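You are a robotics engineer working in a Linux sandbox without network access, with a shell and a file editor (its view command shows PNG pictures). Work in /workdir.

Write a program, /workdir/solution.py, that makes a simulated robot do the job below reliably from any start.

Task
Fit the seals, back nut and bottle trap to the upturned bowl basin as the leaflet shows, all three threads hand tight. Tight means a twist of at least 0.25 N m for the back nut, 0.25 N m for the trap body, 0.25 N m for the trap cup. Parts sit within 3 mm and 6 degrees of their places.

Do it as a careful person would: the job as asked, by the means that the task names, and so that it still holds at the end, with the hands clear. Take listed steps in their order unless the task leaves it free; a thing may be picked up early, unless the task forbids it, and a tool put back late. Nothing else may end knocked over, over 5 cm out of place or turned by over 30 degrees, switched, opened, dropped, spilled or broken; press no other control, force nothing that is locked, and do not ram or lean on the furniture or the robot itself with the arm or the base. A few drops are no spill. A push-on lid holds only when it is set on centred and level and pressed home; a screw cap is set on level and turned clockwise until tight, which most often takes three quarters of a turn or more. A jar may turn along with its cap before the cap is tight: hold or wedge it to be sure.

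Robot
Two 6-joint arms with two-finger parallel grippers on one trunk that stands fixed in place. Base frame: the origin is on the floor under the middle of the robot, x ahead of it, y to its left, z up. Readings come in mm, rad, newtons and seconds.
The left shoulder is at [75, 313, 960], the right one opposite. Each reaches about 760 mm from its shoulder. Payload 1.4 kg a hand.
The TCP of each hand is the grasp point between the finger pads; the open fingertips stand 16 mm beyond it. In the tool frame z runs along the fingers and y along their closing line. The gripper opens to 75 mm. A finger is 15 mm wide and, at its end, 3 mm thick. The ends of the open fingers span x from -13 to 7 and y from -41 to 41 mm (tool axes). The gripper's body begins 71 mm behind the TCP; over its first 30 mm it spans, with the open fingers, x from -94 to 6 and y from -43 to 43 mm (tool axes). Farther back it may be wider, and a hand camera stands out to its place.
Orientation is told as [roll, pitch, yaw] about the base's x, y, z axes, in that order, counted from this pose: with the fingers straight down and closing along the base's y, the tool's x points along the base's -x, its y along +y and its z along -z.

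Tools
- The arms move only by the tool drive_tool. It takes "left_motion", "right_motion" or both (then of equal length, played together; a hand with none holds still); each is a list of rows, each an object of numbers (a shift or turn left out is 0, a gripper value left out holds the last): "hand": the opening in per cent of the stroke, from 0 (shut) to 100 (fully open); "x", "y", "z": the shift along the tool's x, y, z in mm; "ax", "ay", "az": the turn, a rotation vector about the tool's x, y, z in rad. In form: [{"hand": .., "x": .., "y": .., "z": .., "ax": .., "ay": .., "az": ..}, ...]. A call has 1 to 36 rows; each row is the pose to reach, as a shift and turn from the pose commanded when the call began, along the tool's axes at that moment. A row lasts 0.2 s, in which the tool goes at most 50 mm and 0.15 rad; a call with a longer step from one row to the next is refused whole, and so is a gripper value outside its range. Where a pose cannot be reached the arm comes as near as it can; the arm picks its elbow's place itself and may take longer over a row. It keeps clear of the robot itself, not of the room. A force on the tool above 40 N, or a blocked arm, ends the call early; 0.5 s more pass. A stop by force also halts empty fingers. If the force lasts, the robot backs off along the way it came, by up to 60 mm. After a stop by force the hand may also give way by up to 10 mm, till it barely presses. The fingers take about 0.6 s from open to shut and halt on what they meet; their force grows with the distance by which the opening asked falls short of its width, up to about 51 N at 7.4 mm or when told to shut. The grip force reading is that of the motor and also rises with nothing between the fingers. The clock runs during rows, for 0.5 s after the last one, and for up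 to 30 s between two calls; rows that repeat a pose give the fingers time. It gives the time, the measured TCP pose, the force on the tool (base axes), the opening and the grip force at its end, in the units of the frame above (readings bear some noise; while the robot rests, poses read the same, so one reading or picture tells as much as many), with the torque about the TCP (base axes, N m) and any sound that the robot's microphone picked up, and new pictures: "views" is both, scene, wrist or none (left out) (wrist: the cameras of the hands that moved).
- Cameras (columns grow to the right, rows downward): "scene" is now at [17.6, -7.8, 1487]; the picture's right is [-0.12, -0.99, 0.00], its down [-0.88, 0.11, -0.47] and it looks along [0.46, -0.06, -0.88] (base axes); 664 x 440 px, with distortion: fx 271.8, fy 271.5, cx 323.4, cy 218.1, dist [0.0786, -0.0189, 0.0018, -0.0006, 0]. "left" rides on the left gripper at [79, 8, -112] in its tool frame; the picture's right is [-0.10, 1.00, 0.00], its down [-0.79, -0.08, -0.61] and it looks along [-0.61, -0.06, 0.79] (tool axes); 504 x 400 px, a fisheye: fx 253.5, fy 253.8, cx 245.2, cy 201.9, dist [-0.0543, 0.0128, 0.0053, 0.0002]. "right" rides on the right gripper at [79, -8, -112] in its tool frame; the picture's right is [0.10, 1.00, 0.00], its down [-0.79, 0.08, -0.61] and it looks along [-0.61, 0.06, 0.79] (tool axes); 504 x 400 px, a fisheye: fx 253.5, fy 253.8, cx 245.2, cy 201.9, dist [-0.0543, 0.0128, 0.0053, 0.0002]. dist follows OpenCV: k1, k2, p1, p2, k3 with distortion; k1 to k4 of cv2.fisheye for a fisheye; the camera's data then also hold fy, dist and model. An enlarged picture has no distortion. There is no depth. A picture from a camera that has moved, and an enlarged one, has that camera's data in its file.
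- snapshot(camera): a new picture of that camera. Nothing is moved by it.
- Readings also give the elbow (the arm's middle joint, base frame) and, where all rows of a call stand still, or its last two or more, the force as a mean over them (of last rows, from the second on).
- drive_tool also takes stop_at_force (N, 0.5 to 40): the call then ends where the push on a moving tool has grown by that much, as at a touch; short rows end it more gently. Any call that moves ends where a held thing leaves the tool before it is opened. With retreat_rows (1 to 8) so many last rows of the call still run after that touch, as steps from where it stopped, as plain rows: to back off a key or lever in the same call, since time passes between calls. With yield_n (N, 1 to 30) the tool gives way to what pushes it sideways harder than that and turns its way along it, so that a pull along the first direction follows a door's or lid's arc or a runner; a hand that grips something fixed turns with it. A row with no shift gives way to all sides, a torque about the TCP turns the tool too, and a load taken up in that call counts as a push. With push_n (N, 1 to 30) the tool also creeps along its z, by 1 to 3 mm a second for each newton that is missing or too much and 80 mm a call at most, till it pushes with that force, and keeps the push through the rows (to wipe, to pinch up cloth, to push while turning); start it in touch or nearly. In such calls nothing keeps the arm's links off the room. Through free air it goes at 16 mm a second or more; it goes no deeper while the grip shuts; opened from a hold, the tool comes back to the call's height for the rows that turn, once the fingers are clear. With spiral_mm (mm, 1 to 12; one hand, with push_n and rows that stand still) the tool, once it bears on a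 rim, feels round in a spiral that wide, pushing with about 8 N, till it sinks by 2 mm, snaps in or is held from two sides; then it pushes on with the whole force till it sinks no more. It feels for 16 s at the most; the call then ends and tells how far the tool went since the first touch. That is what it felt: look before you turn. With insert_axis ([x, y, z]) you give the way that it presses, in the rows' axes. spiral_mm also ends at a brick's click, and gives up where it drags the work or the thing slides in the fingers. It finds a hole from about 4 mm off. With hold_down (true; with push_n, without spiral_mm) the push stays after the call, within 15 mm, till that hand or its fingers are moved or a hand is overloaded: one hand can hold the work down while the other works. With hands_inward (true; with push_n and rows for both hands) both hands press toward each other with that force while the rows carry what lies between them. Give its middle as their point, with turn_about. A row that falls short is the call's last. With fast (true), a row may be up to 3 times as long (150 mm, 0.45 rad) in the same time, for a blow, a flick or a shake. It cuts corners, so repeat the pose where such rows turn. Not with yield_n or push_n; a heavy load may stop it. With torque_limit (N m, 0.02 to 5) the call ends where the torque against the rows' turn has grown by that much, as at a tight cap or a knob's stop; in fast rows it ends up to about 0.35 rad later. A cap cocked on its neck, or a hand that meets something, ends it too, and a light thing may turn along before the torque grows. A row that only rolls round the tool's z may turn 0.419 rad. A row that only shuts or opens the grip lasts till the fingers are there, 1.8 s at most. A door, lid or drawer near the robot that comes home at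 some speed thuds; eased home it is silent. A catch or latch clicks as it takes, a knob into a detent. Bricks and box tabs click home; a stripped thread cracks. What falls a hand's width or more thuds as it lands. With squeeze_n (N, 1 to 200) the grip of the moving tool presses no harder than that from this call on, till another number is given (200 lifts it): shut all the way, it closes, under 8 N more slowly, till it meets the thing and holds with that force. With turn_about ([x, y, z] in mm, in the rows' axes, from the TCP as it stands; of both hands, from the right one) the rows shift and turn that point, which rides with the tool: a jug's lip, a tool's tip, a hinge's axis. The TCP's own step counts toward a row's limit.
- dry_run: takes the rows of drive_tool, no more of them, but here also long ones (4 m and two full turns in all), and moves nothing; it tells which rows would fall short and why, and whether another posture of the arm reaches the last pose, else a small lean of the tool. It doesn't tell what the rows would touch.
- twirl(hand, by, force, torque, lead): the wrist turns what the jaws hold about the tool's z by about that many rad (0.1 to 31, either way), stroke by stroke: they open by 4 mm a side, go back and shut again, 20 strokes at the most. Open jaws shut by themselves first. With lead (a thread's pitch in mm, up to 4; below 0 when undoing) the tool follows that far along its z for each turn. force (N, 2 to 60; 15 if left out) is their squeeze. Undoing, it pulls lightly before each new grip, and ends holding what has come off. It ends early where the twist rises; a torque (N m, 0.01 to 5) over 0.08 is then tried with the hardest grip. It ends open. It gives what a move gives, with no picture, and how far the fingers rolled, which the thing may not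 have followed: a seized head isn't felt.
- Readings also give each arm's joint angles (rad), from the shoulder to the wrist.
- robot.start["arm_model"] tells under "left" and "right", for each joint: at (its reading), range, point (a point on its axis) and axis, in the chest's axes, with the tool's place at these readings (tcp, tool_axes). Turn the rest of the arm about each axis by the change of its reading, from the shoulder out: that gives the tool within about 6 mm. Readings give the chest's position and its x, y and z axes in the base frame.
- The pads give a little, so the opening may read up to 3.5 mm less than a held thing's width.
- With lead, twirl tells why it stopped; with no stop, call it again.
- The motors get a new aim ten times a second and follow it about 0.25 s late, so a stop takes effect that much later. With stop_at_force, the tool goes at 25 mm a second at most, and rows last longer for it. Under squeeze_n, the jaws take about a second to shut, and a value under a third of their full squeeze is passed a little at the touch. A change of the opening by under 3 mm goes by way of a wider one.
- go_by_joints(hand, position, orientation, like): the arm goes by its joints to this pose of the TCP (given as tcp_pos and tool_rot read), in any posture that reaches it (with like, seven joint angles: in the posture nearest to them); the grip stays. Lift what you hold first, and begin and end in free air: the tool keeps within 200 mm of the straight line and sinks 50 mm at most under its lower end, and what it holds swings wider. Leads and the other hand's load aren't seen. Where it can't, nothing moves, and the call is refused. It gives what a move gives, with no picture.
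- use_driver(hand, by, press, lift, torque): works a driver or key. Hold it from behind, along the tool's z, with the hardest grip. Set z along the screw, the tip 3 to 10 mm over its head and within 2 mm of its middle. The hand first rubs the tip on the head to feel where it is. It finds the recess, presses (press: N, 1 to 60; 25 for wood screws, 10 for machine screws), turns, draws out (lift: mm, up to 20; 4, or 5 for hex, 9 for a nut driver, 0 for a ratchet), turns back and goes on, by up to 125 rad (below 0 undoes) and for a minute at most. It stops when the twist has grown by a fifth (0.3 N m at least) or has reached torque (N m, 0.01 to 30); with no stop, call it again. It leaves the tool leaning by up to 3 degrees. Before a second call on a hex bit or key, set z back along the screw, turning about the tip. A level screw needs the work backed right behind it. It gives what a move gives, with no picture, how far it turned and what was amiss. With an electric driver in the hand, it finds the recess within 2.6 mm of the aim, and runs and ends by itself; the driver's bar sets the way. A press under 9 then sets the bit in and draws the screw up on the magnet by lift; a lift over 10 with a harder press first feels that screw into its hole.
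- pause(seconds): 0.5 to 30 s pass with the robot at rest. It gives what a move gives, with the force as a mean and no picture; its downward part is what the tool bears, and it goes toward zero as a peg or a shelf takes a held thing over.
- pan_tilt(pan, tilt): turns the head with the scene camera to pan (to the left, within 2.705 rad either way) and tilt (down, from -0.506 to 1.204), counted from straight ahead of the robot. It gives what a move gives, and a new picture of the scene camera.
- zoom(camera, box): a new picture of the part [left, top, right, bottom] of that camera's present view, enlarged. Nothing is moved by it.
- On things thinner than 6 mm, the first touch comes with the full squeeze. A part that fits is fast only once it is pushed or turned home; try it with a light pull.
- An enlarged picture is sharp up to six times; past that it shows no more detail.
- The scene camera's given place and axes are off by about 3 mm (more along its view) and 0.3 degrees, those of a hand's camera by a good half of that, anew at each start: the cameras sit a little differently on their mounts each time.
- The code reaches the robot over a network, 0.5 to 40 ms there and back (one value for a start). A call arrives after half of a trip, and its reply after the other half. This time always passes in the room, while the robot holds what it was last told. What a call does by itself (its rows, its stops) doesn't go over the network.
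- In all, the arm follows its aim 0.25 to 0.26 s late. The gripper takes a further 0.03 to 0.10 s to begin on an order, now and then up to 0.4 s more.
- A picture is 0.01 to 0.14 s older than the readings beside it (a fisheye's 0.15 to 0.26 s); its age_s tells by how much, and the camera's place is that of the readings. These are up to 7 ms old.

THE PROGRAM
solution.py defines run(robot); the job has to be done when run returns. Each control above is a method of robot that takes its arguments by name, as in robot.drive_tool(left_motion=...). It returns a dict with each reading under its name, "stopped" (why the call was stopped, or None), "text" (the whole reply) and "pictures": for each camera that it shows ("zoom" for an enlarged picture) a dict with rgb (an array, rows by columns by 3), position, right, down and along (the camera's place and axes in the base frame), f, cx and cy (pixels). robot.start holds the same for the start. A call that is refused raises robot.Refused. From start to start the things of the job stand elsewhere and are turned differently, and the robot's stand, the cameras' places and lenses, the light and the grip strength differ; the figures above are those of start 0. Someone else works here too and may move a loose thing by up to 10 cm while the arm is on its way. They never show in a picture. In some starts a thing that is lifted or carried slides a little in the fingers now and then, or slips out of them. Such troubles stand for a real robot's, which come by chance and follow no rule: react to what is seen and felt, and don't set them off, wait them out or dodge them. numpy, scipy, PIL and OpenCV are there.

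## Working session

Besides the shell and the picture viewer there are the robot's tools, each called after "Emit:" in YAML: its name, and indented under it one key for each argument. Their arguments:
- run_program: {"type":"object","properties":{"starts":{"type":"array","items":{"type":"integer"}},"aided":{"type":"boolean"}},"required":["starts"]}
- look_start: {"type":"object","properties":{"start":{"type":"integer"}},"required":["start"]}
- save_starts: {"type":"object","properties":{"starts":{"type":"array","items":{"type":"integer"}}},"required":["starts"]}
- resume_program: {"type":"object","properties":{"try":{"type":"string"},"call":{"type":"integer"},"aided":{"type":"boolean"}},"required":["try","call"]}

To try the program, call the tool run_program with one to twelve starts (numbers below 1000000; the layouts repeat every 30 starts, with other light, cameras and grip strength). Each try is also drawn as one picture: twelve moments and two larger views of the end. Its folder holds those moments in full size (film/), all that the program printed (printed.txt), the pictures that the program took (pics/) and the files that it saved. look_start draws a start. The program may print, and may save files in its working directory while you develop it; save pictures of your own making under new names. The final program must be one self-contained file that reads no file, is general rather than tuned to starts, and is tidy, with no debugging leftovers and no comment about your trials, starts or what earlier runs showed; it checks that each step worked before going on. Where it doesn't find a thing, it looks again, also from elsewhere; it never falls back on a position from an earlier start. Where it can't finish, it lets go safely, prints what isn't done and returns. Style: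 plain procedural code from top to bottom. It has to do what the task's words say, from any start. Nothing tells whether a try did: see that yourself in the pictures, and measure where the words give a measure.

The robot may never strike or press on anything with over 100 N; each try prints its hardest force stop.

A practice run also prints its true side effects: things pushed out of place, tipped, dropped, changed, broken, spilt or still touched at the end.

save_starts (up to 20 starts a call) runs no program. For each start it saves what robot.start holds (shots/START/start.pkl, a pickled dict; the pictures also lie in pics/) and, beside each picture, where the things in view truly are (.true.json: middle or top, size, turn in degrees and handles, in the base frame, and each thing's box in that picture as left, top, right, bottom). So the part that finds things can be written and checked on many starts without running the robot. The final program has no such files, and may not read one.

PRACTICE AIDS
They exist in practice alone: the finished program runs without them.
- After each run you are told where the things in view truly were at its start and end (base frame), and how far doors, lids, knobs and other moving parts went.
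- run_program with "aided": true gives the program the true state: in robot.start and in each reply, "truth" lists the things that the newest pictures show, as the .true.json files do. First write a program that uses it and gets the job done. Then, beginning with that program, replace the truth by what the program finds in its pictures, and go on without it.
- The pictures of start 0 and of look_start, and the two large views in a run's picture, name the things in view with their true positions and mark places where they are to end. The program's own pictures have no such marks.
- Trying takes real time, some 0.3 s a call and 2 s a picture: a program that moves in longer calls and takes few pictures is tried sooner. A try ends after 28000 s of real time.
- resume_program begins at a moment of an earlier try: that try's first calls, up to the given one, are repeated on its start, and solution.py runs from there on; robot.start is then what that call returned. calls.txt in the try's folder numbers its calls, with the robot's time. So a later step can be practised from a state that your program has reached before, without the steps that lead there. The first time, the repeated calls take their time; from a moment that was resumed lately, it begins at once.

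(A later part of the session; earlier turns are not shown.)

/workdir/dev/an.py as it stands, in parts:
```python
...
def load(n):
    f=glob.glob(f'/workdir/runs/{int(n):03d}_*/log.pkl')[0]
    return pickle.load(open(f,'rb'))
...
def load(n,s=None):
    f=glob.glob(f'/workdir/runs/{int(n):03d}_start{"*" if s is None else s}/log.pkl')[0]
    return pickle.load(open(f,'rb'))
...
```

```bash
cd /workdir; cat dev/p8_job.py | tail -n +331
```

```text
    """Bring the held part by sight onto the shoulder's arc that passes aside of the middle of the stack's mouth."""
    mouth = FITS[arm["load"]][0]
    for attempt in range(6):
        stack = see_load_and_stack(arm, world, stack, 4)[0]
        hover = np.clip(load_height(arm, stack) - mouth, 2.5, 5.0)
        entry = frame(aside) @ carrying_pose(arm, stack, mouth, tilt, bearing)
        if room_at(arm, entry) < -1:
            raise RuntimeError("it has swung too far in the fingers")
        goal = tool_at(arm, shoulder_arc(arm, joints_at(arm, entry), [-hover])[0])
        miss = gap(tool_now(arm) @ arm["hold"], goal @ arm["hold"])
        say('  miss', miss[:3], np.degrees(miss[3:]), hover)
        if length(miss[:3] * [1, 1, 0.3]) < 0.5 + 0.12 * attempt and length(miss[3:5]) < 1.5 * DEG:
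            break
        settle(arm, goal, 0.4, arm["hold"][:3, 3])
    return stack


def put_on(arm, world, tilt, bearing):
    """Thread the held part onto the stack and let it go once it is seen to be down.

    A slanting hand yields outward when the part meets resistance, which jams a flat part on the near side of the
    thread and frees it on the far side; so flat parts are kept inward.
    """
    name, top = arm["load"], stack_top(world)
    mouth, rest, lowest = FITS[name]
    outward, flat = turn(z=bearing)[:, 0], name in RINGS
    travel(arm, world, carrying_pose(arm, world["basin"], top + 22, tilt, bearing))
    world["at stack"] = name
    stack = learn(arm, *see_load_and_stack(arm, world, world["basin"], 9), world["basin"][:3, 3], (1.2, 1.2, 1.2))
    above, near = (carrying_pose(arm, stack, height, tilt, bearing) for height in (top + 11, mouth + 5))
    drive(arm, line(arm, above, 5) + line(arm, near, 5, above))
    settle(arm, near, 0.6, arm["hold"][:3, 3])
    entered = False
    for aside in (0, 0, -0.9, 0.9, -1.6, 1.6):
        if not entered:
            stack = line_up(arm, world, stack, outward * (aside - 0.6 * flat), tilt, bearing)
            say('  truth', truth(name))
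            follow(arm, shoulder_arc(arm, joints_now(arm), [2, 4, 6, 8]))
        floor = max(rest + (2 if name in SLIDING else -1.5), lowest - apply(inverse(arm["hold"]), (7, 0, 16))[2])
        sink(arm, stack, max(floor, mouth - 9) if name in SLIDING else floor, 4.5 if entered else 3.0, -outward * flat)
        if name in SLIDING:
            sink(arm, stack, floor, 0.0, -outward)
        stack = see_load_and_stack(arm, world, stack, 5)[0]
        placing = inverse(stack) @ tool_now(arm) @ arm["hold"]
        say('  put', turn(z=-bearing) @ stack[:3, :3] @ placing[:3, 3], np.degrees(lean(placing)), floor, truth(name))
        entered = length(placing[:2, 3]) < min(3.0, 2 * (mouth - 1.2 - placing[2, 3]))
        down = placing[2, 3] < max(max(rest, floor) + 2.5, (mouth - 8) * (name in SLIDING))
        if entered and down and lean(placing) < 5 * DEG:
            let_go(arm)
            return
        goal = carrying_pose(arm, stack, placing[2, 3] + 1 if entered else mouth + 4, tilt, bearing)
        follow(arm, line(arm, goal, 3), rest=not entered)
    raise RuntimeError("it won't go onto the stack")


def hover_over_stack(arm, world, tilt, bearing, height):
    travel(arm, world, tool_for(apply(world["basin"], UP * (height + 22)), bearing, tilt))


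def check_seat(arm, world, name, tilt, bearing):
    """Look whether a part that was let go over the stack sits in its place, and put it on anew if it hangs there."""
    shape, rest, top = SHAPES[name], FITS[name][1], stack_top(world)
    hover_over_stack(arm, world, tilt, bearing, max(top, rest + shape["height"]))
    stack, placing, sureness = see_fitted(arm, world, name, frame(UP * rest), world["basin"], 8)
    if sureness > 0.5 and abs(placing[2, 3] - rest) < 2.5:
        placing[2, 3] = rest
        world["fitted"][name] = placing
        return True
    guess = stack @ frame(UP * (top + rest) / 2)
    picture = hand_picture(arm, apply(guess, UP * shape["height"] / 2), 65 + shape["height"] / 3)
    seen, quality, _ = locate(picture, [(shape, frame())], guess, (top - rest) / 2 + 8, 24 * DEG,
                              fingers(arm) + stack_things(world, stack), 30 * DEG if shape["flats"] else 0.0)
    note('part', arm, name=name, pic=picture, seen=seen, guess=guess, q=quality)
    say('  hanging', (inverse(stack) @ seen)[:3, 3], np.degrees(lean(seen)), quality)
    if quality < 0.5:
        world["at stack"] = None
        raise RuntimeError("it is neither seen on the table nor on the stack")
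    tips = max(seen[2, 3] + GRIPS[name][1], stack[2, 3] + FITS[name][2])
    grasp(arm, name, seen, tool_for([*seen[:2, 3], tips], bearing, tilt))
    put_on(arm, world, tilt, bearing)
    return False


def fit(world, name):
    """Bring a part to its seat on the stack, by way of the table if no one grip reaches both places."""
    fitting = ways_to_fit(world, name)
    if not fitting:
        raise RuntimeError("neither arm reaches the top of the basin")
    if world["at stack"] == name or name not in world["loose"]:
        (hand, tilt), (_, onto) = max(fitting.items(), key=lambda way: way[1][0])
        arm = take_over(world, hand)
    else:
        for _ in range(3 if name in RINGS else 0):
            if max(ways_to_take(world, name, TABLE_POSTURES).values())[0] < 0.05:
                easy, *plan = plan_pull(world, name)
                say('# pull', name, easy, plan[:3], np.degrees(plan[3]))
                if easy > 0:
                    pull_nearer(world, name, *plan)
        limits = [max(ways.values())[0] - 0.08 for ways in (fitting, ways_to_take(world, name, TABLE_POSTURES))]
        if plan_move(world, name, fitting)[0] < min(0.2, *limits):
            hand, tilt, bearing, spot, onto = plan_relay(world, name, fitting)
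            say('# relay', name, hand, np.degrees([tilt, bearing, onto]), spot)
            arm = take_over(world, hand)
            pick(arm, world, name, tilt, bearing)
            set_down(arm, world, spot, tilt, onto)
        easy, hand, tilt, bearing, onto = plan_move(world, name, fitting, busy_hand(world))
        say('#', name, easy, hand, np.degrees([tilt, bearing, onto]))
        if easy < -0.15:
            raise RuntimeError("neither arm can bring it to the basin")
        arm = take_over(world, hand)
        pick(arm, world, name, tilt, bearing)
        put_on(arm, world, tilt, onto)
    if not any(check_seat(arm, world, name, tilt, onto) for _ in range(3)):
        raise RuntimeError("it won't stay in its seat")


# ---------------------------------------------------------------- turning a thread

TIGHT_TWIST = 0.42


def turn_held(arm, centre, angle, press, **options):
    """Screw a gripped part clockwise about its axis, which passes centre (tool axes); gives the last twist (N m)."""
    start = tool_now(arm)
    angles = np.linspace(0, angle, int(angle / (5 * DEG)) + 2)[1:]
    path = [raised(spun(start, apply(start, centre), -turned), -LEAD * turned) for turned in angles]
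    if follow(arm, [joints_at(arm, pose) for pose in path], -UP * press, **options)[0]:
        return math.inf
    return arm["reply"][arm["hand"] + "_ft_torque"][2]


def stroke(arm, centre, last, slack, press):
    """Turn a gripped part to the bearing last: by slack in one go, then in small steps.

    Gives the twist (N m) beyond the arm's own friction once the part is tight, else None.
    """
    angle = min(slack, wrapped(heading(tool_now(arm)) - last))
    if angle > 8 * DEG:
        twist = turn_held(arm, centre, angle, press, torque_limit=0.6)
        say('   turn', np.degrees(angle), twist)
        arm["idle twists"].append(min(twist, 0.4))
    twists = []
    while wrapped(heading(tool_now(arm)) - last) > 5 * DEG and len(twists) < 30:
        twists.append(turn_held(arm, centre, 6 * DEG, press) - np.median(arm["idle twists"]))
        say('   step', np.degrees(heading(tool_now(arm))), twists[-1], np.median(arm["idle twists"]), truth(None))
        if twists[-1] > TIGHT_TWIST or (len(twists) > 3 and min(twists[-4:]) > 0.75 * TIGHT_TWIST):
            return twists[-1]
    return None


def tighten(world, name):
    """Screw a part down stroke by stroke until the twist rises, and see that it has come down all the way."""
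    hand, tilt, first, last = plan_strokes(world, name, busy_hand(world))
    say('# strokes', name, hand, np.degrees([tilt, first, last]))
    arm, placing, home = take_over(world, hand), world["fitted"][name], FITS[name][1] - THREAD_LENGTH
    hover_over_stack(arm, world, tilt, first, stack_top(world))
    stack, lowest, turned, press, tight = world["basin"], placing[2, 3], 0.0, 1.0, None
    for count in range(70):
        if count < 2 or count % 4 == 1 or tight:
            stack, seen, sureness = see_fitted(arm, world, name, placing, stack, 4 if count else 8)
            if sureness > 0.5:
                press = 2.5 if seen[2, 3] > lowest + 1.2 else 1.0
                placing = world["fitted"][name] = frame(UP * max(seen[2, 3], lowest - 0.4), seen[:3, :3])
            if tight:
                break
        point = apply(stack, UP * (placing[2, 3] + GRIPS[name][1]))
        if count:
            settle(arm, tool_for(point, begin, tilt), 1.5)
            shut(arm, name, 60)
            before, centre = heading(tool_now(arm)), apply(inverse(tool_now(arm)), point) * [1, 0, 1]
            tight = stroke(arm, centre, last, (min(lowest, placing[2, 3]) - home) / LEAD - 70 * DEG, press)
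            after = heading(tool_now(arm))
            turned += wrapped(before - after)
            lowest, height = (max(home, z - wrapped(before - after) * LEAD) for z in (lowest, placing[2, 3]))
            placing = world["fitted"][name] = frame(UP * height, turn(z=after + 30 * DEG - heading(stack)))
            say('   stroke', count, np.degrees([before, after, turned]), height, truth(name))
            let_go(arm)
        begin = first
        if SHAPES[name]["flats"]:
            begin += wrapped(heading(stack @ placing) + 50 * DEG - first, 60 * DEG) - 20 * DEG
        if turned > 1.7 * THREAD_LENGTH / LEAD:
            break
        if not count:
            above = tool_for(apply(stack, UP * (stack_top(world) + 15)), begin, tilt)
            drive(arm, line(arm, above, 8) + line(arm, tool_for(point, begin, tilt), 8, above))
        elif not tight:
            bearings = np.linspace(after, begin, int(abs(begin - after) / (6.5 * DEG)) + 2)[1:]
            drive(arm, [joints_at(arm, tool_for(point, bearing, tilt)) for bearing in bearings])
    if not tight:
        raise RuntimeError("it turns without getting tight")
    if placing[2, 3] > home + 1.8:
        raise RuntimeError("it is stuck before it is down")
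    placing[2, 3] = home
    print(f"The {name} is down, at a twist of {tight:.2f} N m.")


# ---------------------------------------------------------------- the job

# Head pans for the survey before each attempt at a step.
PANS = [(-0.1, 0.25, -0.45), (0.1, -0.35, 0.45), (-0.25, 0.3, -0.6), (0.0, 0.5, -0.5), (-0.15, 0.2, -0.4),
        (0.05, -0.3, 0.35), (-0.2, 0.4, -0.55)]


def withdraw(world):
    """Stand down whatever a hand holds, open the fingers and take the arms away from the table."""
    for arm in world["arms"].values():
        anchor_aim(arm)
        if arm["load"] and grips(arm, arm["load"]):
            tilt = np.clip(math.atan2(-arm["hold"][0, 2], -arm["hold"][2, 2]), -20 * DEG, 50 * DEG)
            arm["hold"][:3, :3] = tool_for(np.zeros(3), 0.0, tilt)[:3, :3].T
            for spot in free_spots(world, arm["load"], tool_now(arm)[:3, 3] - [80, 0, 0]):
                easy, bearing = way_to_set_down(world, arm["load"], (arm["hand"], tilt), spot)
                if easy > 0.3:
                    set_down(arm, world, spot, tilt, bearing)
                    break
        if not arm["parked"]:
            let_go(arm)
            park(arm, world)


def take_stock(robot, world, pans, suspect):
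    """Clear the hands away and survey the table; stand the suspect part up if it has fallen over."""
    if suspect in RINGS or suspect == world["at stack"]:
        suspect = None
    for _ in range(6):
        withdraw(world)
        survey(robot, world, pans, suspect)
        form = next((form for form in world["loose"] if part_of(form) == suspect), None)
        if form and form not in ("trap body", "dip tube"):
            form = look_closer(world, form)
        if form in (None, suspect):
            return
        turn_over(world, form)
    raise RuntimeError("it won't stand up")


def run(robot):
    world = {"arms": {hand: new_arm(robot, hand) for hand in ARM_FOOT}, "fitted": {}, "loose": {}, "at stack": None,
             "ribs": 0.0, "board": np.zeros((0, 4)), "shunned": None}
    steps = [(calibrate, "right"), (calibrate, "left")]
    steps += [(work, name) for name in ORDER for work in (fit, tighten) if work is fit or name in THREADED]
    failures = 0
    for arm in world["arms"].values():
        with contextlib.suppress(RuntimeError):
            anchor_aim(arm)
            drive(arm, line(arm, tool_for(*PARKED[arm["hand"]], 0.0), 45), grip=OPEN)
    while steps and failures < len(PANS):
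        work, name = steps[0]
        try:
            if failures or "basin" not in world:
                take_stock(robot, world, PANS[failures], name)
            work(world, name)
            steps, failures, world["shunned"] = steps[1:], 0, None
            say('## done', work.__name__, name, truth(name))
        except (RuntimeError, ValueError, robot.Refused) as trouble:
            print(f"Trouble at the step {work.__name__} ({name}): {trouble}.")
            say('## FAILED', work.__name__, name, trouble)
            failures += 1
            world["shunned"] = busy_hand(world) if failures > 1 else None
    for _ in range(3):
        with contextlib.suppress(RuntimeError, robot.Refused):
            withdraw(world)
    if steps:
        print("Not done: " + ", ".join(f"{work.__name__} ({name})" for work, name in steps) + ".")
    else:
        print("All parts are seen in their seats, and all three threads were felt to be tight.")
```

```bash
cd /workdir; md5sum solution.py; cat dev/p6_survey.py
```

```text
16e20e609f5b9ccddf0b411da73a1922  solution.py
# ---------------------------------------------------------------- surveying the table

ORDER = ["thick seal", "slip washer", "back nut", "stepped washer", "trap body", "dip tube", "cup seal", "trap cup"]
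WASHERS = ["slip washer", "stepped washer", "cup seal"]
BOARD_TOP, RIB_TOP = 9.0, 15.0
ROUGH_TABLE_HEIGHT = 730.0


def least_match(name):
    """The share of its edges that a part on the table shows at the least; the cup mirrors the table."""
    return 0.42 if name == "trap cup" else 0.55


def on_level(picture, pixels, height):
    """Where the rays through pixels meet the level plane at a height."""
    camera = camera_pose(picture)
    slopes = (np.asarray(pixels, float) - [picture["cx"], picture["cy"]]) / picture["f"]
    rays = slopes @ camera[:3, :2].T + camera[:3, 2]
    return camera[:3, 3] + rays * (height - camera[2, 3]) / np.minimum(rays[..., 2:], -0.05)


def disc(radius):
    return cv2.getStructuringElement(cv2.MORPH_ELLIPSE, (2 * int(radius) + 1,) * 2)


def opened(mask, radius):
    """The mask without whatever is too narrow for a disc."""
    return cv2.morphologyEx(mask, cv2.MORPH_OPEN, disc(radius))


def largest_patch(mask):
    _, labels, sizes, _ = cv2.connectedComponentsWithStats(np.uint8(mask))
    return np.uint8(labels == 1 + sizes[1:, cv2.CC_STAT_AREA].argmax())


def head_view(robot, pan):
    """An undistorted picture from the head, with masks of the bare table and of large and small things on it."""
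    picture = robot.pan_tilt(pan=pan, tilt=1.0)["pictures"]["scene"]
    lens = np.array([[picture["f"], 0, picture["cx"]], [0, picture["fy"], picture["cy"]], [0, 0, 1]])
    rgb = cv2.GaussianBlur(cv2.undistort(picture["rgb"], lens, np.array(picture["dist"], float)), (0, 0), 0.7)
    colour = np.log(rgb + 15.0)
    green = colour[..., 1] - colour[..., 0]
    table = np.uint8(green > np.percentile(green, [45, 92]) @ [0.55, 0.45])
    outline = cv2.convexHull(cv2.findNonZero(largest_patch(opened(table, 2))))
    top = cv2.fillConvexPoly(np.zeros_like(table), outline, 1)
    even = abs(colour - np.log(cv2.medianBlur(rgb, 35) + 15.0)).max(2) < 0.25
    bare = largest_patch(opened(top & table & even, 1))
    per_mm = picture["f"] / (picture["position"][2] - ROUGH_TABLE_HEIGHT)
    large = opened(top & opened(1 - bare, 55 * per_mm), 30 * per_mm)
    small = cv2.erode(top, disc(3)) & (1 - bare) & (1 - cv2.dilate(large, disc(18 * per_mm)))
    return {**picture, "rgb": rgb, "per_mm": per_mm, "bare": bare, "large": large, "small": small}


def bare_share(view, middle, radius):
    """How much of a level circle on the table is seen to be bare."""
    angles = np.linspace(0, 2 * math.pi, 24, endpoint=False)
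    pixels = project(view, middle + radius * np.c_[np.cos(angles), np.sin(angles), 0 * angles])
    columns, rows = np.clip(np.round(pixels), 0, np.array(view["bare"].shape[::-1]) - 1).astype(int).T
    return view["bare"][rows, columns].mean()


def peaks(field, least, apart):
    """Pixels of the highest places in a field, some way apart."""
    field, found = field.copy(), []
    while field.max() > least and len(found) < 40:
        found.append(cv2.minMaxLoc(field)[3])
        cv2.circle(field, found[-1], int(apart), 0, -1)
    return found


def head_picture(robot, view, middle, radius):
    half = view["f"] * radius / length(middle - view["position"])
    centre = np.clip(project(view, middle), half, np.array(view["bare"].shape[::-1]) - half)
    return robot.zoom(camera="scene", box=np.r_[centre - half, centre + half].tolist())["pictures"]["zoom"]


def cropped(picture, middle, radius):
    """The piece of a picture about a place, or None if it doesn't show all of it."""
    half = picture["f"] * radius / ((middle - picture["position"]) @ picture["along"])
    left, top, right, bottom = (np.tile(project(picture, middle), 2) + [-half, -half, half, half]).astype(int)
    if min(left, top) < 0 or bottom > picture["rgb"].shape[0] or right > picture["rgb"].shape[1]:
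        return None
    piece = picture["rgb"][top:bottom, left:right]
    return {**picture, "rgb": piece, "cx": picture["cx"] - left, "cy": picture["cy"] - top}


def stack_group(world):
    return BASIN + [(SHAPES[name], pose) for name, pose in world["fitted"].items()]


def find_basin(robot, world, view):
    """The basin is a wide round thing with bare table about it; its size tells the table's height."""
    middles = peaks(cv2.distanceTransform(view["large"], cv2.DIST_L2, 5), 50 * view["per_mm"], 90 * view["per_mm"])
    guesses = [on_level(view, pixel, ROUGH_TABLE_HEIGHT + 25) - UP * 25 for pixel in middles]
    for guess in sorted(guesses, key=lambda place: -bare_share(view, place, 155))[:4]:
        picture = head_picture(robot, view, guess + UP * 40, 160)
        seen, quality, _ = locate(picture, stack_group(world), frame(guess), 70, 0.3 * DEG)
        note('basin',pic=picture,seen=seen,q=quality)
        if quality > 0.45:
            return frame(seen[:3, 3])
    return None


def fit_resting(view, picture, name, middle, table, bearing):
    """The likeliest place of a part near the line of sight through middle, and how sure it is."""
    shape = SHAPES[name]
    group, centre, spin = [(shape, shape["lie"])], middle_of(name), 0.0 if shape["round"] else 30 * DEG
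    level = table + RIB_TOP * (name in WASHERS)

    def resting_at(point, angle):
        point = on_level(picture, project(picture, point), level + centre[2])
        return frame(point, turn(z=angle)) @ frame(-centre)

    guess = resting_at(middle, bearing)
    edges = contour(picture, group, guess)
    if len(edges) < 25:
        return 0.0, guess
    trials = search(picture, edges, guess, 32, 0.0, spin, depths=False)[:1 if shape["round"] else 2]
    trials = [resting_at(apply(trial, centre), heading(trial)) for trial in trials]
    doubt = np.array([9, 9, 1, 0.005, 0.005, spin + 0.001])
    fits = [refine(picture, group, trial, trial, doubt, ()) for trial in trials]
    seen, quality, _ = max(fits, key=lambda entry: entry[1])
    if name not in WASHERS:
        quality *= min(1.0, 0.35 + bare_share(view, apply(seen, centre * [1, 1, 0]), 45 if shape["round"] else 62))
    elif bare_share(view, seen[:3, 3], 38) > 0.6:
        level = table
    return quality, resting_at(apply(seen, centre), heading(seen))


def try_shapes(robot, world, view, fits):
    """Add to each part's list of fits how well its shape matches each small thing in a view."""
    pictures, thickness = [], cv2.GaussianBlur(np.float32(view["small"]), (0, 0), 16 * view["per_mm"])
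    table = world["basin"][2, 3]
    for spot in peaks(thickness, 0.25, 42 * view["per_mm"]):
        middle = on_level(view, spot, table + 15)
        if min(length(middle - foot) for foot in ARM_FOOT.values()) > 850:
            continue
        picture = next(filter(None, (cropped(picture, middle, 72) for picture in pictures)), None)
        if picture is None:
            pictures.append(head_picture(robot, view, middle, 170))
            picture = cropped(pictures[-1], middle, 72) or pictures[-1]
        on_board = (length(world["board"][:, :2] - middle[:2]) < 32).any()
        for name in fits:
            if name in ORDER or not on_board:
                bearings = np.arange(0, 360, 30) * DEG if name.endswith("side") else [0.0]
                fits[name] += [fit_resting(view, picture, name, middle, table, bearing) for bearing in bearings]


def share_out(fits, suspect):
    """The best fit for each part, with no two parts in one place; the suspect may have fallen over."""
    shares = []
    for form, way in itertools.product([name for name in fits if part_of(name) == suspect] or [None], (1, -1)):
        taken = {}
        for name in [name for name in fits if name == form or part_of(name) != suspect][::way]:
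            least = 0.4 if name in ORDER else 0.5
            free = [(quality, pose) for quality, pose in fits[name] if quality > least and all(
                length((apply(pose, middle_of(name)) - apply(place, middle_of(other)))[:2]) > 36
                for other, (_, place) in taken.items())]
            if free:
                taken[name] = max(free, key=lambda entry: entry[0])
        shares.append(taken)
    return max(shares, key=lambda taken: sum(quality - 0.38 for quality, _ in taken.values()))


def map_fixtures(world, view):
    """Cover the foot of the leaflet and the washers' board with upright cylinders."""
    table, rows = world["basin"][2, 3], []
    pixels = np.argwhere(view["large"])[:, ::-1]
    beyond = on_level(view, pixels, table + 25) - apply(world["basin"], UP * 25)
    pixels = pixels[(length(beyond) > 165) & (length(beyond) < 450) & (beyond[:, 0] > -100)]
    for column in np.unique(pixels[:, 0])[::8]:
        foot = on_level(view, (column, pixels[pixels[:, 0] == column, 1].max()), table)
        rows.append((*(foot + 30 * unit((foot - view["position"]) * [1, 1, 0]))[:2], 30.0, table + 270))
    world["fixtures"] = np.reshape(rows, (-1, 4))
    row = np.array([world["loose"][name][:2, 3] for name in WASHERS
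                    if name in world["loose"] and world["loose"][name][2, 3] > table + BOARD_TOP])
    if len(row) == len(WASHERS):
        along = np.linalg.svd(row - row.mean(0))[2]
        world["ribs"] = math.atan2(along[0, 1], along[0, 0])
        world["board"] = np.array([(*(row.mean(0) + [u, v] @ along), 20.0, table + BOARD_TOP)
                                   for u in np.linspace(-102, 102, 9) for v in (-25, 25)])


def survey(robot, world, pans, suspect):
    """Find the basin and the loose parts with the head, turning it through pans until all are clearly seen."""
    parts = [name for name in ORDER if name not in world["fitted"]]
    fits, basin = {name: [] for name in SHAPES if name in parts or part_of(name) == suspect in parts}, None
    for pan in pans:
        view = head_view(robot, pan)
        if basin is None:
            basin = find_basin(robot, world, view)
            if basin is None:
                continue
            world["basin"], world["view"] = basin, view
        try_shapes(robot, world, view, fits)
        found = share_out(fits, suspect)
        world["loose"] = {name: pose for name, (_, pose) in found.items()}
        map_fixtures(world, world["view"])
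        note('view', view=view, found=found)
        say('survey', pan, basin[:3, 3], '; '.join(f'{name} {fit[1][0,3]:.0f} {fit[1][1,3]:.0f} h{heading(fit[1])/DEG:.0f} q{fit[0]:.2f}' for name, fit in found.items()), '|', {n: round(float(max([f[0] for f in fits[n]] + [0])), 2) for n in fits if part_of(n) == suspect})
        if sum(quality > least_match(name) for name, (quality, _) in found.items()) == len(parts):
            break
    if basin is None:
        raise RuntimeError("the basin is nowhere to be seen")
```

```bash
cd /workdir; cat dev/p7_plan.py
```

```text
# ---------------------------------------------------------------- choosing grips

# Width between the fingers, and the height of the fingertips over the part's underside.
GRIPS = {"thick seal": (57, 1.0), "slip washer": (57, -3.0), "back nut": (51, 3.5), "stepped washer": (41, 5.7),
         "trap body": (46, 53.5), "dip tube": (29, 47.0), "cup seal": (55, -3.0), "trap cup": (57, 28.0),
         "trap body on its side": (46, 14.0), "trap body upside down": (55, 52.0), "dip tube on its side": (29, 6.0),
         "trap cup on its side": (57, 12.0), "trap cup upside down": (57, 22.0)}
# Heights over the table: of a part's underside at the mouth that it has to pass and where it comes to rest,
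# and the lowest that the fingertips may go there.
FITS = {"thick seal": (114, 74, 75.5), "slip washer": (114, 83, 85), "back nut": (114, 94, 88),
        "stepped washer": (114, 107, 114), "trap body": (118, 113.2, 0), "dip tube": (172, 136.3, 174),
        "cup seal": (172, 155.7, 157.5), "trap cup": (172, 166.7, 0)}
THREADED = ["back nut", "trap body", "trap cup"]
SLIDING = ["thick seal", "slip washer", "cup seal"]
RINGS = SLIDING + ["back nut", "stepped washer"]
LEAD, THREAD_LENGTH = 2.3 / (2 * math.pi), 6.9
OPEN = 75.0
ROBOT_PLATE = np.array([(43.0, y, 120.0, 900.0) for y in np.arange(-360, 361, 45)])
BEARINGS = np.arange(-150, 151, 10) * DEG
ROLLS = np.array([-90, -75, -60, 60, 75, 90]) * DEG
POSTURES = [(hand, tilt) for hand in ARM_FOOT for tilt in np.arange(17.5, 63, 2.5) * DEG]
TABLE_POSTURES = POSTURES + [(hand, tilt) for hand in ARM_FOOT for tilt in np.arange(-35, 15, 5) * DEG]
TURNING_TILTS = np.array([-42, -20, 0, 20, 35, 48]) * DEG


def tool_for(point, bearing, tilt, roll=0.0):
    """The tool pose whose fingertips reach down to a point; without roll they close level about its vertical."""
    rotation = turn(z=bearing) @ turn(y=-tilt) @ turn(z=roll) @ FINGERS_DOWN
    tip = rotation @ [7, 0, 16] + 6.5 * max(0.0, 1 - tilt / (45 * DEG)) * turn(z=bearing)[:, 0]
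    tip[2] = min(tip[2], rotation[2] @ [-6.5, 0, 13.5])
    return frame(np.asarray(point) - tip, rotation)


def hand_balls(hand, opening=OPEN):
    """Balls (x, y, z, radius) that cover a hand, in tool axes."""
    balls = [(86, 9 if hand == "left" else -9, -122, 20), (45, 0, -125, 20), (-44, 0, -130, 36), (-44, 0, -170, 40)]
    balls += [(x, y, -86, 17) for x in (-80, -44, -8) for y in (-42, 0, 42)]
    for z in (16, 3, -10, -27, -44, -62):
        back, thick = (np.interp(z, FINGER[:, 0], FINGER[:, column]) for column in (1, 2))
        balls += [(x, side * (opening / 2 + thick), z, 0) for x in (7, (7 + back) / 2, back) for side in (-1, 1)]
    return np.array(balls, float)


def stack_top(world):
    return max([TAIL_TOP] + [pose[2, 3] + SHAPES[name]["height"] for name, pose in world["fitted"].items()])


def on_ribs(world, name):
    return name in world["loose"] and world["loose"][name][2, 3] > world["basin"][2, 3] + BOARD_TOP


def posts(world, without=()):
    """Upright cylinders (x, y, radius, top) that cover what stands on the table."""
    x, y, z = world["basin"][:3, 3]
    rows = [(x, y, r, z + top) for r, top in ((118, 27), (109, 45), (96, 58), (76, 62))]
    if "stack" not in without:
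        rows.append((x, y, 44, z + stack_top(world)))
    if not any(on_ribs(world, name) for name in without):
        rows += list(world["board"])
    for name, pose in world["loose"].items():
        if name not in without:
            radius = 40 if name == "trap body" else SHAPES[name]["radius"]
            rows.append((pose[0, 3], pose[1, 3], radius, pose[2, 3] + SHAPES[name]["height"]))
    return np.vstack([rows, world["fixtures"]])


def clearance(world, arm, joints, balls, cylinders):
    """The least distance from an arm to the cylinders or its own plate, or from more than its fingers to the table."""
    tool, points, _ = chain(arm["hand"], joints)
    cylinders = np.vstack([cylinders, ROBOT_PLATE + np.insert(arm["terms"][12:15], 2, 0)])
    links = np.vstack([np.linspace(points[2], points[3], 5), points[4]])
    middles, radii = np.vstack([apply(tool, balls[:, :3]), links]) + arm["terms"][12:15], np.r_[balls[:, 3], [42] * 6]
    aside = length(middles[:, None, :2] - cylinders[:, :2]) - cylinders[:, 2]
    above = middles[:, 2:] - cylinders[:, 3]
    apart = np.hypot(np.maximum(aside, 0), np.maximum(above, 0)) + np.minimum(np.maximum(aside, above), 0)
    return min((apart - radii[:, None]).min(), (middles[:, 2] - radii - world["basin"][2, 3] + 6)[radii > 0].min())


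def ease(world, hand, points, bearing, tilt, balls, cylinders, ample=35.0, roll=0.0):
    """How well an arm can hold its fingertips at these points: 1 with ample room (mm), 0 at its limits."""
    arm, worst = world["arms"][hand], 1.0
    for pose in (tool_for(point, bearing, tilt, roll) for point in points):
        room = room_at(arm, pose)
        if room < -4:
            return -1.0
        joints = joints_at(arm, pose)
        worst = min(worst, (room - 3) / ample, (clearance(world, arm, joints, balls, cylinders) - 4) / 22)
    return min(worst, worst * (1 - 0.15 * abs(joints[5]) - 0.15 * abs(joints[4] - math.pi / 2)))


def easiest(world, postures, points, without, bearings=BEARINGS, worths=1.0):
    """For each hand and tilt, the best ease of holding the fingertips at the points, and its bearing."""
    balls, cylinders, found = {hand: hand_balls(hand) for hand in ARM_FOOT}, posts(world, without), {}
    for hand, tilt in postures:
        eases = np.array([ease(world, hand, points, bearing, tilt, balls[hand], cylinders) for bearing in bearings])
        found[hand, tilt] = max(zip(np.minimum(eases, eases * worths), bearings))
    return found


def pick_height(world, name):
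    return GRIPS[name][1] if on_ribs(world, name) else max(1.0, GRIPS[name][1])


def ways_to_take(world, name, postures, along=None):
    """The nut is taken by its flats, a washer between the ribs that it lies on, and a lying part along its axis.

    A hand that has just failed twice is the second choice.
    """
    place, bearings, worths = world["loose"][name], BEARINGS, 1.0
    points = [place[:3, 3] + UP * height for height in (pick_height(world, name), SHAPES[name]["height"] + 35)]
    if pick_height(world, name) < 0:
        along = world["ribs"] + np.arange(45, 360, 90) * DEG
    elif SHAPES[name]["flats"]:
        along = heading(place) + np.arange(30, 360, 60) * DEG
    if along is not None:
        bearings = np.add.outer(along, np.array([-17, -9, 0, 9, 17]) * DEG).ravel()
        worths = np.tile([0.5, 0.85, 1, 0.85, 0.5], len(along))
    return {(hand, tilt): (min(easy, 0.1) if hand == world["shunned"] else easy, bearing)
            for (hand, tilt), (easy, bearing) in easiest(world, postures, points, [name], bearings, worths).items()}


def ways_to_fit(world, name):
    heights = max(FITS[name][0], stack_top(world)) + 20, FITS[name][1] + 4
    points = [apply(world["basin"], UP * (height + GRIPS[name][1])) for height in heights]
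    return {posture: way for posture, way in easiest(world, POSTURES, points, [name, "stack"]).items() if way[0] > 0}


def plan_move(world, name, fitting, busy=None):
    """The best way to take a part straight to the stack: ease, hand, tilt and both bearings."""
    plans = [(min(taking, fitting[hand, tilt][0]), hand, tilt, bearing, fitting[hand, tilt][1])
             for (hand, tilt), (taking, bearing) in ways_to_take(world, name, fitting).items()]
    return max(plans, default=(-1.0, None, 0.0, 0.0, 0.0),
               key=lambda plan: min(plan[0], 0.8) * (1 - 0.8 * abs(plan[2] - 30 * DEG) + 0.08 * (plan[1] == busy)))


def free_spots(world, name, near):
    """Places on the bare table with room for a part, the nearest first."""
    cylinders, view = posts(world, [name]), world["view"]
    spots = [np.array([x, y, world["basin"][2, 3]]) for x in range(240, 760, 35) for y in range(-630, 631, 35)]
    spots = [spot for spot in spots if (length(cylinders[:, :2] - spot[:2]) - cylinders[:, 2]).min() > 50
             and min(bare_share(view, spot, radius) for radius in (20, 55)) > 0.9]
    return sorted(spots, key=lambda spot: length(spot - near))


def way_to_set_down(world, name, posture, spot):
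    return easiest(world, [posture], [spot + UP * (GRIPS[name][1] + up) for up in (1, 40)], [name])[posture]


def plan_relay(world, name, fitting):
    """Where to set a part down on the way, so that it can be taken again in a grip that reaches the stack.

    Gives the hand, tilt and bearing to take it by, the spot, and the bearing there.
    """
    takes = ways_to_take(world, name, TABLE_POSTURES)
    posture = max(takes, key=lambda posture: min(takes[posture][0], 0.6) - 0.25 * abs(posture[1] - 30 * DEG))
    plans, few = [], dict(list(fitting.items())[::2])
    for spot in free_spots(world, name, world["basin"][:3, 3] - [60, 0, 0]) if takes[posture][0] > -0.15 else ():
        setting, bearing = way_to_set_down(world, name, posture, spot)
        if setting > min(0.1, takes[posture][0]):
            there = {**world, "loose": {**world["loose"], name: frame(spot, turn(z=bearing + 30 * DEG))}}
            plans.append((min(plan_move(there, name, few)[0], setting + 0.3), -len(plans), spot, bearing))
            if plans[-1][0] > 0.7 or len(plans) > 50:
                break
    if not plans or max(plans)[0] <= 0:
        raise RuntimeError("neither arm can bring it to the basin")
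    return (*posture, takes[posture][1], *max(plans)[2:])


def plan_pull(world, name):
    """The best way to hook the shut fingertips over the near wall of a far ring; a rolled hand reaches farthest.

    Gives its ease, the hand, the hook's place from the ring's origin, the pull, and the hand's bearing, tilt and roll.
    """
    shape, place, cylinders = SHAPES[name], world["loose"][name][:3, 3], posts(world, [name])
    hand = min(ARM_FOOT, key=lambda hand: length(place - ARM_FOOT[hand]))
    bearing, balls = math.atan2(*(place - ARM_FOOT[hand])[1::-1]), hand_balls(hand, 0.0)
    plans = [(-1.0, hand, None, None, ())]
    for far, swing in itertools.product((90, 60, 30), (0.0, 0.5, -0.5)):
        pull = -far * turn(z=bearing + swing)[:, 0]
        track = np.linspace(place, place + pull, 5)[1:, None, :2]
        if (length(track - cylinders[:, :2]) - cylinders[:, 2]).min() < shape["radius"] + 10:
            continue
        for short, tilt, roll in itertools.product((0.3, 0.45, 0.6), np.arange(46, 62, 3) * DEG, ROLLS):
            hook = UP * (shape["height"] - 4) - turn(z=bearing)[:, 0] * short * shape["radius"]
            easy = ease(world, hand, [place + hook, place + hook + pull], bearing, tilt, balls, cylinders, roll=roll)
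            plans.append((min(easy, 0.2) * (1.4 - tilt) * (1 - short), hand, hook, pull, (bearing, tilt, roll)))
        if max(plan[0] for plan in plans) > 0:
            break
    return max(plans, key=lambda plan: plan[0])


def plan_turn_over(world, form):
    """How to take a fallen part so that it can be swung a quarter turn toward upright, or else be laid down better.

    Gives the hand, tilt and bearing to take it by, the swing, and a spot and bearing that allow any tilt.
    """
    plans, postures = [], list(itertools.product(ARM_FOOT, TURNING_TILTS))
    for side, first in ((1, TURNING_TILTS[0]), (-1, TURNING_TILTS[-1])):
        along = None if SHAPES[form]["round"] else [heading(world["loose"][form]) + side * 90 * DEG]
        for (hand, tilt), (easy, bearing) in ways_to_take(world, form, postures, along).items():
            swing = side * 90 * DEG * (tilt == first)
            plans.append((min(easy, 0.6) * (3 if swing else 1), hand, tilt, bearing, swing))
    easy, hand, tilt, bearing, swing = max(plans)
    balls, cylinders, places = hand_balls(hand), posts(world, [form]), []
    for spot in free_spots(world, form, ARM_FOOT[hand])[:30]:
        points = [spot + UP * height for height in (15, 80)]
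        places += [(min(ease(world, hand, points, onto, slant, balls, cylinders) for slant in TURNING_TILTS[[0, -1]]),
                    -len(places), onto, spot.tolist()) for onto in BEARINGS]
        if max(places)[0] > 0.45:
            break
    if easy <= 0 or not places or max(places)[0] <= 0:
        raise RuntimeError("it has fallen over, and neither arm can stand it up")
    return hand, tilt, bearing, swing, np.array(max(places)[3]), max(places)[2]


def plan_strokes(world, name, busy):
    """The best way to turn a part on the stack: hand, tilt, and the bearings where a stroke begins and ends."""
    point = apply(world["basin"], UP * (world["fitted"][name][2, 3] + GRIPS[name][1] - 3))
    cylinders, plans = posts(world, [name, "stack"]), []
    for hand, tilt in POSTURES[::2]:
        balls = hand_balls(hand)
        eases = [ease(world, hand, [point], bearing, tilt, balls, cylinders, 70.0) for bearing in BEARINGS]
        for steps in (6, 12) if SHAPES[name]["flats"] else (4, 6, 9, 12):
            worth = 1 + 0.04 * steps - 0.3 * tilt + 0.1 * (hand == busy)
            plans += [(min(0.6, *eases[index:index + steps + 1]) * worth, hand, tilt,
                       BEARINGS[index + steps], BEARINGS[index]) for index in range(len(BEARINGS) - steps)]
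    if max(plans)[0] <= 0:
        raise RuntimeError("neither arm can turn it")
    return max(plans)[1:]
```

```bash
cd /workdir; cat dev/p5_motion.py; cat dev/build.sh; cat dev/ed.py; ls dev | tr '\n' ' '
```

```text
# ---------------------------------------------------------------- moving an arm

# The play between each motor and its link, and the lead of the aim that takes it up.
PLAY = np.array([0.11, 0.0, 0.0, 0.05, 0.14, 0.12]) * DEG
PLAY_LEAD = np.array([0.15, 1.0, 1.0, 0.8, 0.45, 0.5]) * DEG
FRICTION_LAG = np.array([[-0.38, -1.3, -1.05, -0.8, -0.7, -0.65], [0.38, 1.25, 0.8, 0.8, 0.7, 0.65]]) * DEG
STIFFNESS = np.array([80.0, 80.0, 80.0, 10.0, 10.0, 10.0])
WEIGHTS = {"back nut": 0.7, "trap body": 2.0, "trap cup": 1.6}
# Doubts about an arm: joint zeros, joint sag per N m, the foot's place.
ARM_DOUBT = np.r_[np.array([0.5, 0.5, 0.5, 2.6, 1.4, 2.1, 0, 0.06, 0.12, 0.5, 0.6, 0]) * DEG, 12, 4, 6]


def new_arm(robot, hand):
    """All that is known of one arm; terms correct its readings and are learnt as it looks."""
    rotation = Rotation.from_euler("xyz", robot.start[hand + "_tool_rot"]).as_matrix() @ FINGERS_DOWN
    tool = frame(robot.start[hand + "_tcp_pos"], rotation)
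    lens = robot.start["pictures"][hand]
    joints = joints_for(hand, tool)[0]
    arm = {"robot": robot, "hand": hand, "lens": lens, "mount": inverse(tool) @ camera_pose(lens),
           "aim": joints, "read": joints, "slack": np.zeros(6), "lag": FRICTION_LAG.copy(),
           "terms": np.zeros(15), "doubt": np.diag(ARM_DOUBT ** 2), "idle twists": [0.15],
           "parked": True, "load": None, "hold": None}
    take_readings(arm, robot.start)
    return arm


def take_readings(arm, reply):
    read = np.delete(np.array(reply[arm["hand"] + "_joint angles"], float), 2)
    if arm["hand"] == "left":
        read = read * [-1, 1, 1, 1, -1, -1] + [0, 0, 0, 0, math.pi, 0]
    trailing = np.clip(arm["slack"][0] - read[0] + arm["read"][0], -PLAY[0], PLAY[0])
    arm["slack"] = np.r_[trailing, (-PLAY * np.clip((arm["aim"] - read) / PLAY_LEAD, -1, 1))[1:]]
    arm["read"], arm["opening"] = read, reply[arm["hand"] + "_gripper_width"]
    arm["reply"] = reply


def bend(arm, joints, terms):
    """How far the joints truly stand from their readings."""
    return terms[:6] + terms[6:12] * (weight_torques(*chain(arm["hand"], joints)) - MEAN_TORQUES)


def joints_now(arm, terms=None):
    return arm["read"] + arm["slack"] + bend(arm, arm["read"], arm["terms"] if terms is None else terms)


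def tool_now(arm, terms=None):
    terms = arm["terms"] if terms is None else terms
    return frame(terms[12:15]) @ chain(arm["hand"], joints_now(arm, terms))[0]


def camera_now(arm, terms=None):
    return tool_now(arm, terms) @ arm["mount"]


def joints_at(arm, pose):
    return joints_for(arm["hand"], frame(-arm["terms"][12:15]) @ pose)[0]


def room_at(arm, pose):
    """The room (mm) left at a tool pose; an arm shakes near full stretch, be it true or only read so."""
    as_read = joints_for(arm["hand"], frame(-arm["terms"][12:15]) @ pose, arm["terms"][:6])[1]
    return min(as_read, joints_for(arm["hand"], pose)[1])


def tool_at(arm, joints):
    return frame(arm["terms"][12:15]) @ chain(arm["hand"], joints)[0]


def push_lead(arm, joints, push=0.0):
    """The lead of the aim that bears the hand's load and makes the fingertips push with a force (N, base axes)."""
    tool, points, axes = chain(arm["hand"], joints)
    force = UP * (WEIGHTS.get(part_of(arm["load"]), 0.25) if arm["load"] else 0.0) + push
    return (np.cross(apply(tool, (0, 0, 10)) - points, force / 1000) * axes).sum(1) / STIFFNESS


def resting(arm, aim, place):
    """The aim taken back so near to the joints' place that friction holds them still."""
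    middle = place + arm["lag"].mean(0) + push_lead(arm, place)
    return np.clip(aim, middle + 0.4 * FRICTION_LAG[0], middle + 0.4 * FRICTION_LAG[1])


def anchor_aim(arm):
    """Give the arm an absolute aim at which it stays put, as rows only count from the last one."""
    aim = np.clip(resting(arm, arm["aim"], arm["read"]), JOINT_LOW, JOINT_HIGH)
    tool = chain(arm["hand"], aim)[0]
    angles = Rotation.from_matrix(tool[:3, :3] @ FINGERS_DOWN).as_euler("xyz")
    with contextlib.suppress(arm["robot"].Refused):
        reply = arm["robot"].go_by_joints(hand=arm["hand"], position=tool[:3, 3].tolist(), orientation=angles.tolist(),
                                          like=list(arm["reply"][arm["hand"] + "_joint angles"]))
        arm["aim"] = aim
        take_readings(arm, reply)


def send(arm, aims, grip=None, **options):
    """Play a list of joint aims as rows; gives True if a torque limit ended them, and raises at any other stop."""
    poses, last = [], arm["aim"]
    for aim in np.clip(aims, JOINT_LOW, JOINT_HIGH):
        step = gap(chain(arm["hand"], last)[0], chain(arm["hand"], aim)[0])
        count = int(max(length(step[:3]) / 42, length(step[3:]) / 0.13, abs(aim - last).max() / 0.2)) + 1
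        poses += list(np.linspace(last, aim, count + 1)[1:])
        last = aim
    for first in range(0, len(poses), 36):
        back, rows = inverse(chain(arm["hand"], arm["aim"])[0]), []
        for aim in poses[first:first + 36]:
            step = gap(np.eye(4), back @ chain(arm["hand"], aim)[0])
            rows.append(dict(zip(("x", "y", "z", "ax", "ay", "az"), step.tolist())))
            if grip is not None:
                rows[-1]["hand"] = min(100.0, grip / 0.75)
        reply = arm["robot"].drive_tool(**{arm["hand"] + "_motion": rows}, **options)
        arm["aim"] = aim
        take_readings(arm, reply)
        if reply["stopped"] or "out of reach" in reply["text"]:
            say('STOP', reply["stopped"], [l for l in reply["text"].split('\n') if 'reach' in l])
            arm["aim"] = arm["read"]
            anchor_aim(arm)
            if "torque_limit" in options and "torque" in (reply["stopped"] or ""):
                return True
            raise RuntimeError(reply["stopped"] or "the arm can't get there")
    return False


def follow(arm, path, push=0.0, rest=False, **options):
    """Run through true joint angles, leading each joint by the lag that its friction causes.

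    Gives whether a torque limit ended it, and for each joint the place it was sent to and the way it last went.
    """
    place, aims, ways = joints_now(arm), [], np.zeros(6)
    still = resting(arm, arm["aim"], arm["read"]) - push_lead(arm, place)
    for joints in path:
        moving = abs(joints - place) > 0.12 * DEG
        ways = np.where(moving, np.sign(joints - place), ways)
        lead = np.where(ways > 0, arm["lag"][1], arm["lag"][0])
        if not aims:
            aims.append(np.where(moving, arm["read"] + lead, still) + push_lead(arm, place))
        place = np.where(moving, joints, place)
        motors = np.where(ways != 0, place - bend(arm, place, arm["terms"]) + ways * PLAY, arm["read"])
        aims.append(np.where(ways != 0, motors + lead, still) + push_lead(arm, place, push))
    stopped = send(arm, aims + aims[-1:] * 2 + [resting(arm, aims[-1], motors)] * rest, **options)
    if len(path) > 8 and ways[0]:
        arm["slack"][0] = -ways[0] * PLAY[0]
    return stopped, place, ways


def drive(arm, path, **options):
    """Follow a path through free air to rest, see that the arm got there, and learn the lags from where it ends."""
    for _ in range(2):
        _, place, ways = follow(arm, path, rest=True, **options)
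        end = tool_at(arm, place)
        if length(gap(tool_now(arm), end)[:3]) < 15:
            arm["lag"] += 0.2 * np.clip(place - joints_now(arm), -0.6 * DEG, 0.6 * DEG) * [ways < 0, ways > 0]
            arm["lag"] = np.clip(arm["lag"], FRICTION_LAG[0] * [[1.5], [-0.45]], FRICTION_LAG[1] * [[-0.45], [1.5]])
            say('  far', gap(tool_now(arm), end)[:3]) if length(gap(tool_now(arm), end)[:3]) > 9 else None
            return
        say('  FAR', gap(tool_now(arm), end)[:3], np.degrees(place - joints_now(arm)))
        anchor_aim(arm)
        path = line(arm, end, 8)
    raise RuntimeError("the arm is held up")


def line(arm, end, pace=25.0, start=None):
    """Joint angles along the straight line to a tool pose, at most pace (mm) apart."""
    start = tool_now(arm) if start is None else start
    step = gap(start, end)
    count = int(max(length(step[:3]) / pace, length(step[3:]) / (0.005 * pace))) + 1
    return [joints_at(arm, nudged(start, step * share)) for share in np.linspace(0, 1, count + 1)[1:]]


def settle(arm, pose, tolerance=0.7, point=(0, 0, 8)):
    """Edge a point of the tool onto its place in a pose by short pulses, mostly of the wrist."""
    weights = np.array([1, 1, 0.5, 30, 30, 15])
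    reluctance = np.diag([400, 170, 130, 25, 25, 60])
    least = np.array([0.15, 0.07, 0.07, 0.06, 0.06, 0.25]) * DEG
    extra = np.zeros((2, 6))
    for _ in range(8):
        now = tool_now(arm)
        miss = gap(now @ frame(point), pose @ frame(point)) * weights
        _, points, axes = chain(arm["hand"], joints_now(arm))
        slopes = np.c_[np.cross(axes, apply(now, point) - points), axes].T * weights[:, None]
        used = np.ones(6, bool)
        for _ in range(3):
            step = np.linalg.lstsq(np.vstack([slopes * used, reluctance]), np.r_[miss, np.zeros(6)], rcond=None)[0]
            used &= abs(step) > least
        if not used.any() or max(length(miss[:3]), length(miss[3:])) < tolerance:
            break
        step, side, before = step * used, np.array([step < 0, step > 0]) & used, joints_now(arm)
        motors = arm["read"] + (arm["slack"] + step + np.sign(step) * PLAY) * used
        aim = np.where(used, motors + ((arm["lag"] + extra) * side).sum(0) + push_lead(arm, before), arm["aim"])
        send(arm, [aim] * (2 if abs(step).max() < 0.25 * DEG else 3) + [resting(arm, aim, motors)])
        share = (joints_now(arm) - before) / np.where(used, step, 1)
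        extra += side * np.sign(step) * np.select([share < 0.4, share > 1.5], [0.15 * DEG, -0.15 * DEG])


def hand_picture(arm, middle, radius):
    """An enlarged picture of a place from the hand camera, which it shows where it is believed to be."""
    camera = camera_now(arm)
    placed = {"position": camera[:3, 3], "right": camera[:3, 0], "down": camera[:3, 1], "along": camera[:3, 2]}
    lens = {**arm["lens"], **placed}
    half = lens["f"] * math.atan(radius / length(middle - camera[:3, 3]))
    size = np.array(lens["rgb"].shape[1::-1])
    centre = np.clip(project(lens, middle), half, size - half)
    reply = arm["robot"].zoom(camera=arm["hand"], box=np.r_[centre - half, centre + half].tolist())
    return {**reply["pictures"]["zoom"], **placed}


def learn(arm, seen, firmness, anchor, noise):
    """Correct an arm's terms by the sight of a level thing known to stand within noise (mm, by axis) of anchor.

    Gives the thing's pose as the corrected arm sees it.
    """
    local = inverse(camera_now(arm)) @ seen

    def error(terms):
        pose = camera_now(arm, terms) @ local
        return np.r_[pose[:3, 3] - anchor, -pose[1, 2], pose[0, 2]]

    blur = np.linalg.inv(firmness + np.diag([0.01, 0.01, 0.01, 30, 30, 30]))[:5, :5]
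    blur += np.diag([*noise, 0.3 * DEG, 0.3 * DEG]) ** 2
    miss = error(arm["terms"])
    slopes = np.array([error(arm["terms"] + 1e-4 * row) - miss for row in np.eye(15)]).T / 1e-4
    gain = arm["doubt"] @ slopes.T @ np.linalg.inv(slopes @ arm["doubt"] @ slopes.T + blur)
    arm["terms"] = arm["terms"] - gain @ miss
    arm["doubt"] = arm["doubt"] - gain @ slopes @ arm["doubt"]
    return camera_now(arm) @ local


#!/bin/bash
# build.sh exp.py : parts + recorder + experiment
cd /workdir/dev; cat p[0-9]_*.py rec.py "$@" > ../solution.py; python3 -m py_compile ../solution.py && echo built
def sub(f,a,b,n=1):
    s=open(f).read(); assert s.count(a)==n,(f,a,s.count(a)); open(f,'w').write(s.replace(a,b))
def between(f,a,b,new):
    s=open(f).read(); i=s.index(a); j=s.index(b,i); open(f,'w').write(s[:i]+new+s[j:])
an.py b1.py b2.py bak18 bak19 bak20 bak21 bak22 bak23 base0.py base1.py build.sh bundle.py cal1.py cal2.py cal3.py cal_0.pkl cal_18.pkl dims.py e1.py e10.py e11.py e12.py e13.py e2.py e3.py e4.py e5.py e6.py e7.py e8.py e9.py ed.py ex.py final.py h1.py h2.py h3.py h4.py h5.py h6.py h7.py h8.py h9.py k1.py k2.py k3.py k4.py kin.py kin0.py lib.py m1.py m2.py m3.py m4.py meas.py mkstate.py mv.py ok.py old7.txt old8.txt p1_geom.py p2_shapes.py p3_vision.py p4_arm.py p5_motion.py p6_survey.py p7_plan.py p8_job.py q1.py q2.py q3.py q4.py q5.py reach.py rec.py s1.py sm.py st.py stub.py t1.py t2.py t3.py t4.py t5.py t6.py t7.py t8.py terms.pkl tj.py vis0.py vn.py w1.py w2.py w3.py w4.py w5.py w6.py w7.py w8.py 
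```

```bash
cd /workdir; python3 - <<'E'
import json,glob,numpy as np
from PIL import Image, ImageDraw
d='runs/039_start1049/pics/'
ims=[]
for f in sorted(glob.glob(d+'*_zoom.json')):
    n=int(f.split('/')[-1][:3])
    j=json.load(open(f))
    if n>325 and j['position'][2]<1300:
        print(n,np.round(j['position']),np.round(j['along'],2))
        im=Image.open(f[:-5]+'.png').convert('RGB').resize((250,250)); ImageDraw.Draw(im).text((3,3),str(n),fill=(255,0,0)); ims.append(im)
W=5;H=(len(ims)+W-1)//W
o=Image.new('RGB',(250*W,250*H))
for i,im in enumerate(ims):o.paste(im,(250*(i%W),250*(i//W)))
o.save('dev/m1049.png')
E
sed -n 318,336p runs/039_start1049/calls.txt | tr '\n' ';'
```

```text
328 [274. 330. 853.] [-0.06 -0.93 -0.37]
331 [406.  90. 941.] [ 0.78 -0.53 -0.33]
335 [407.  89. 924.] [ 0.78 -0.54 -0.33]
339 [407.  89. 924.] [ 0.78 -0.53 -0.33]
348 [408.  89. 924.] [ 0.78 -0.53 -0.32]
353 [408.  89. 914.] [ 0.78 -0.53 -0.33]
358 [408.  88. 939.] [ 0.78 -0.52 -0.33]
362 [ 558. -176.  855.] [0.91 0.41 0.03]
364 [ 563. -181.  828.] [0.92 0.4  0.02]
368 [ 563. -176.  835.] [0.91 0.41 0.02]
396 [244. 606. 870.] [ 0.67  0.7  -0.25]
428 [410.  83. 995.] [ 0.78 -0.53 -0.34]
429 [410.  83. 995.] [ 0.78 -0.53 -0.34]
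455 [409.  85. 997.] [ 0.78 -0.53 -0.33]
456 [409.  84. 997.] [ 0.78 -0.53 -0.33]
482 [409.  85. 995.] [ 0.78 -0.53 -0.34]
483 [409.  85. 995.] [ 0.78 -0.53 -0.34]
509 [242. 618. 871.] [ 0.67  0.7  -0.25]
537 [409.  84. 997.] [ 0.78 -0.53 -0.33]
538 [409.  84. 997.] [ 0.78 -0.53 -0.33]
318 594.4 s drive_tool;319 601.9 s drive_tool;320 601.9 s zoom;321 604.1 s drive_tool;322 604.1 s zoom;323 606.3 s drive_tool;324 608.4 s drive_tool;325 610.8 s drive_tool;326 610.8 s zoom;327 614.5 s drive_tool;328 615.2 s go_by_joints;329 616.0 s go_by_joints;330 616.7 s go_by_joints;331 617.6 s drive_tool;332 619.3 s drive_tool;333 626.5 s drive_tool;334 627.5 s pan_tilt;335 627.5 s zoom;336 628.0 s zoom;
```

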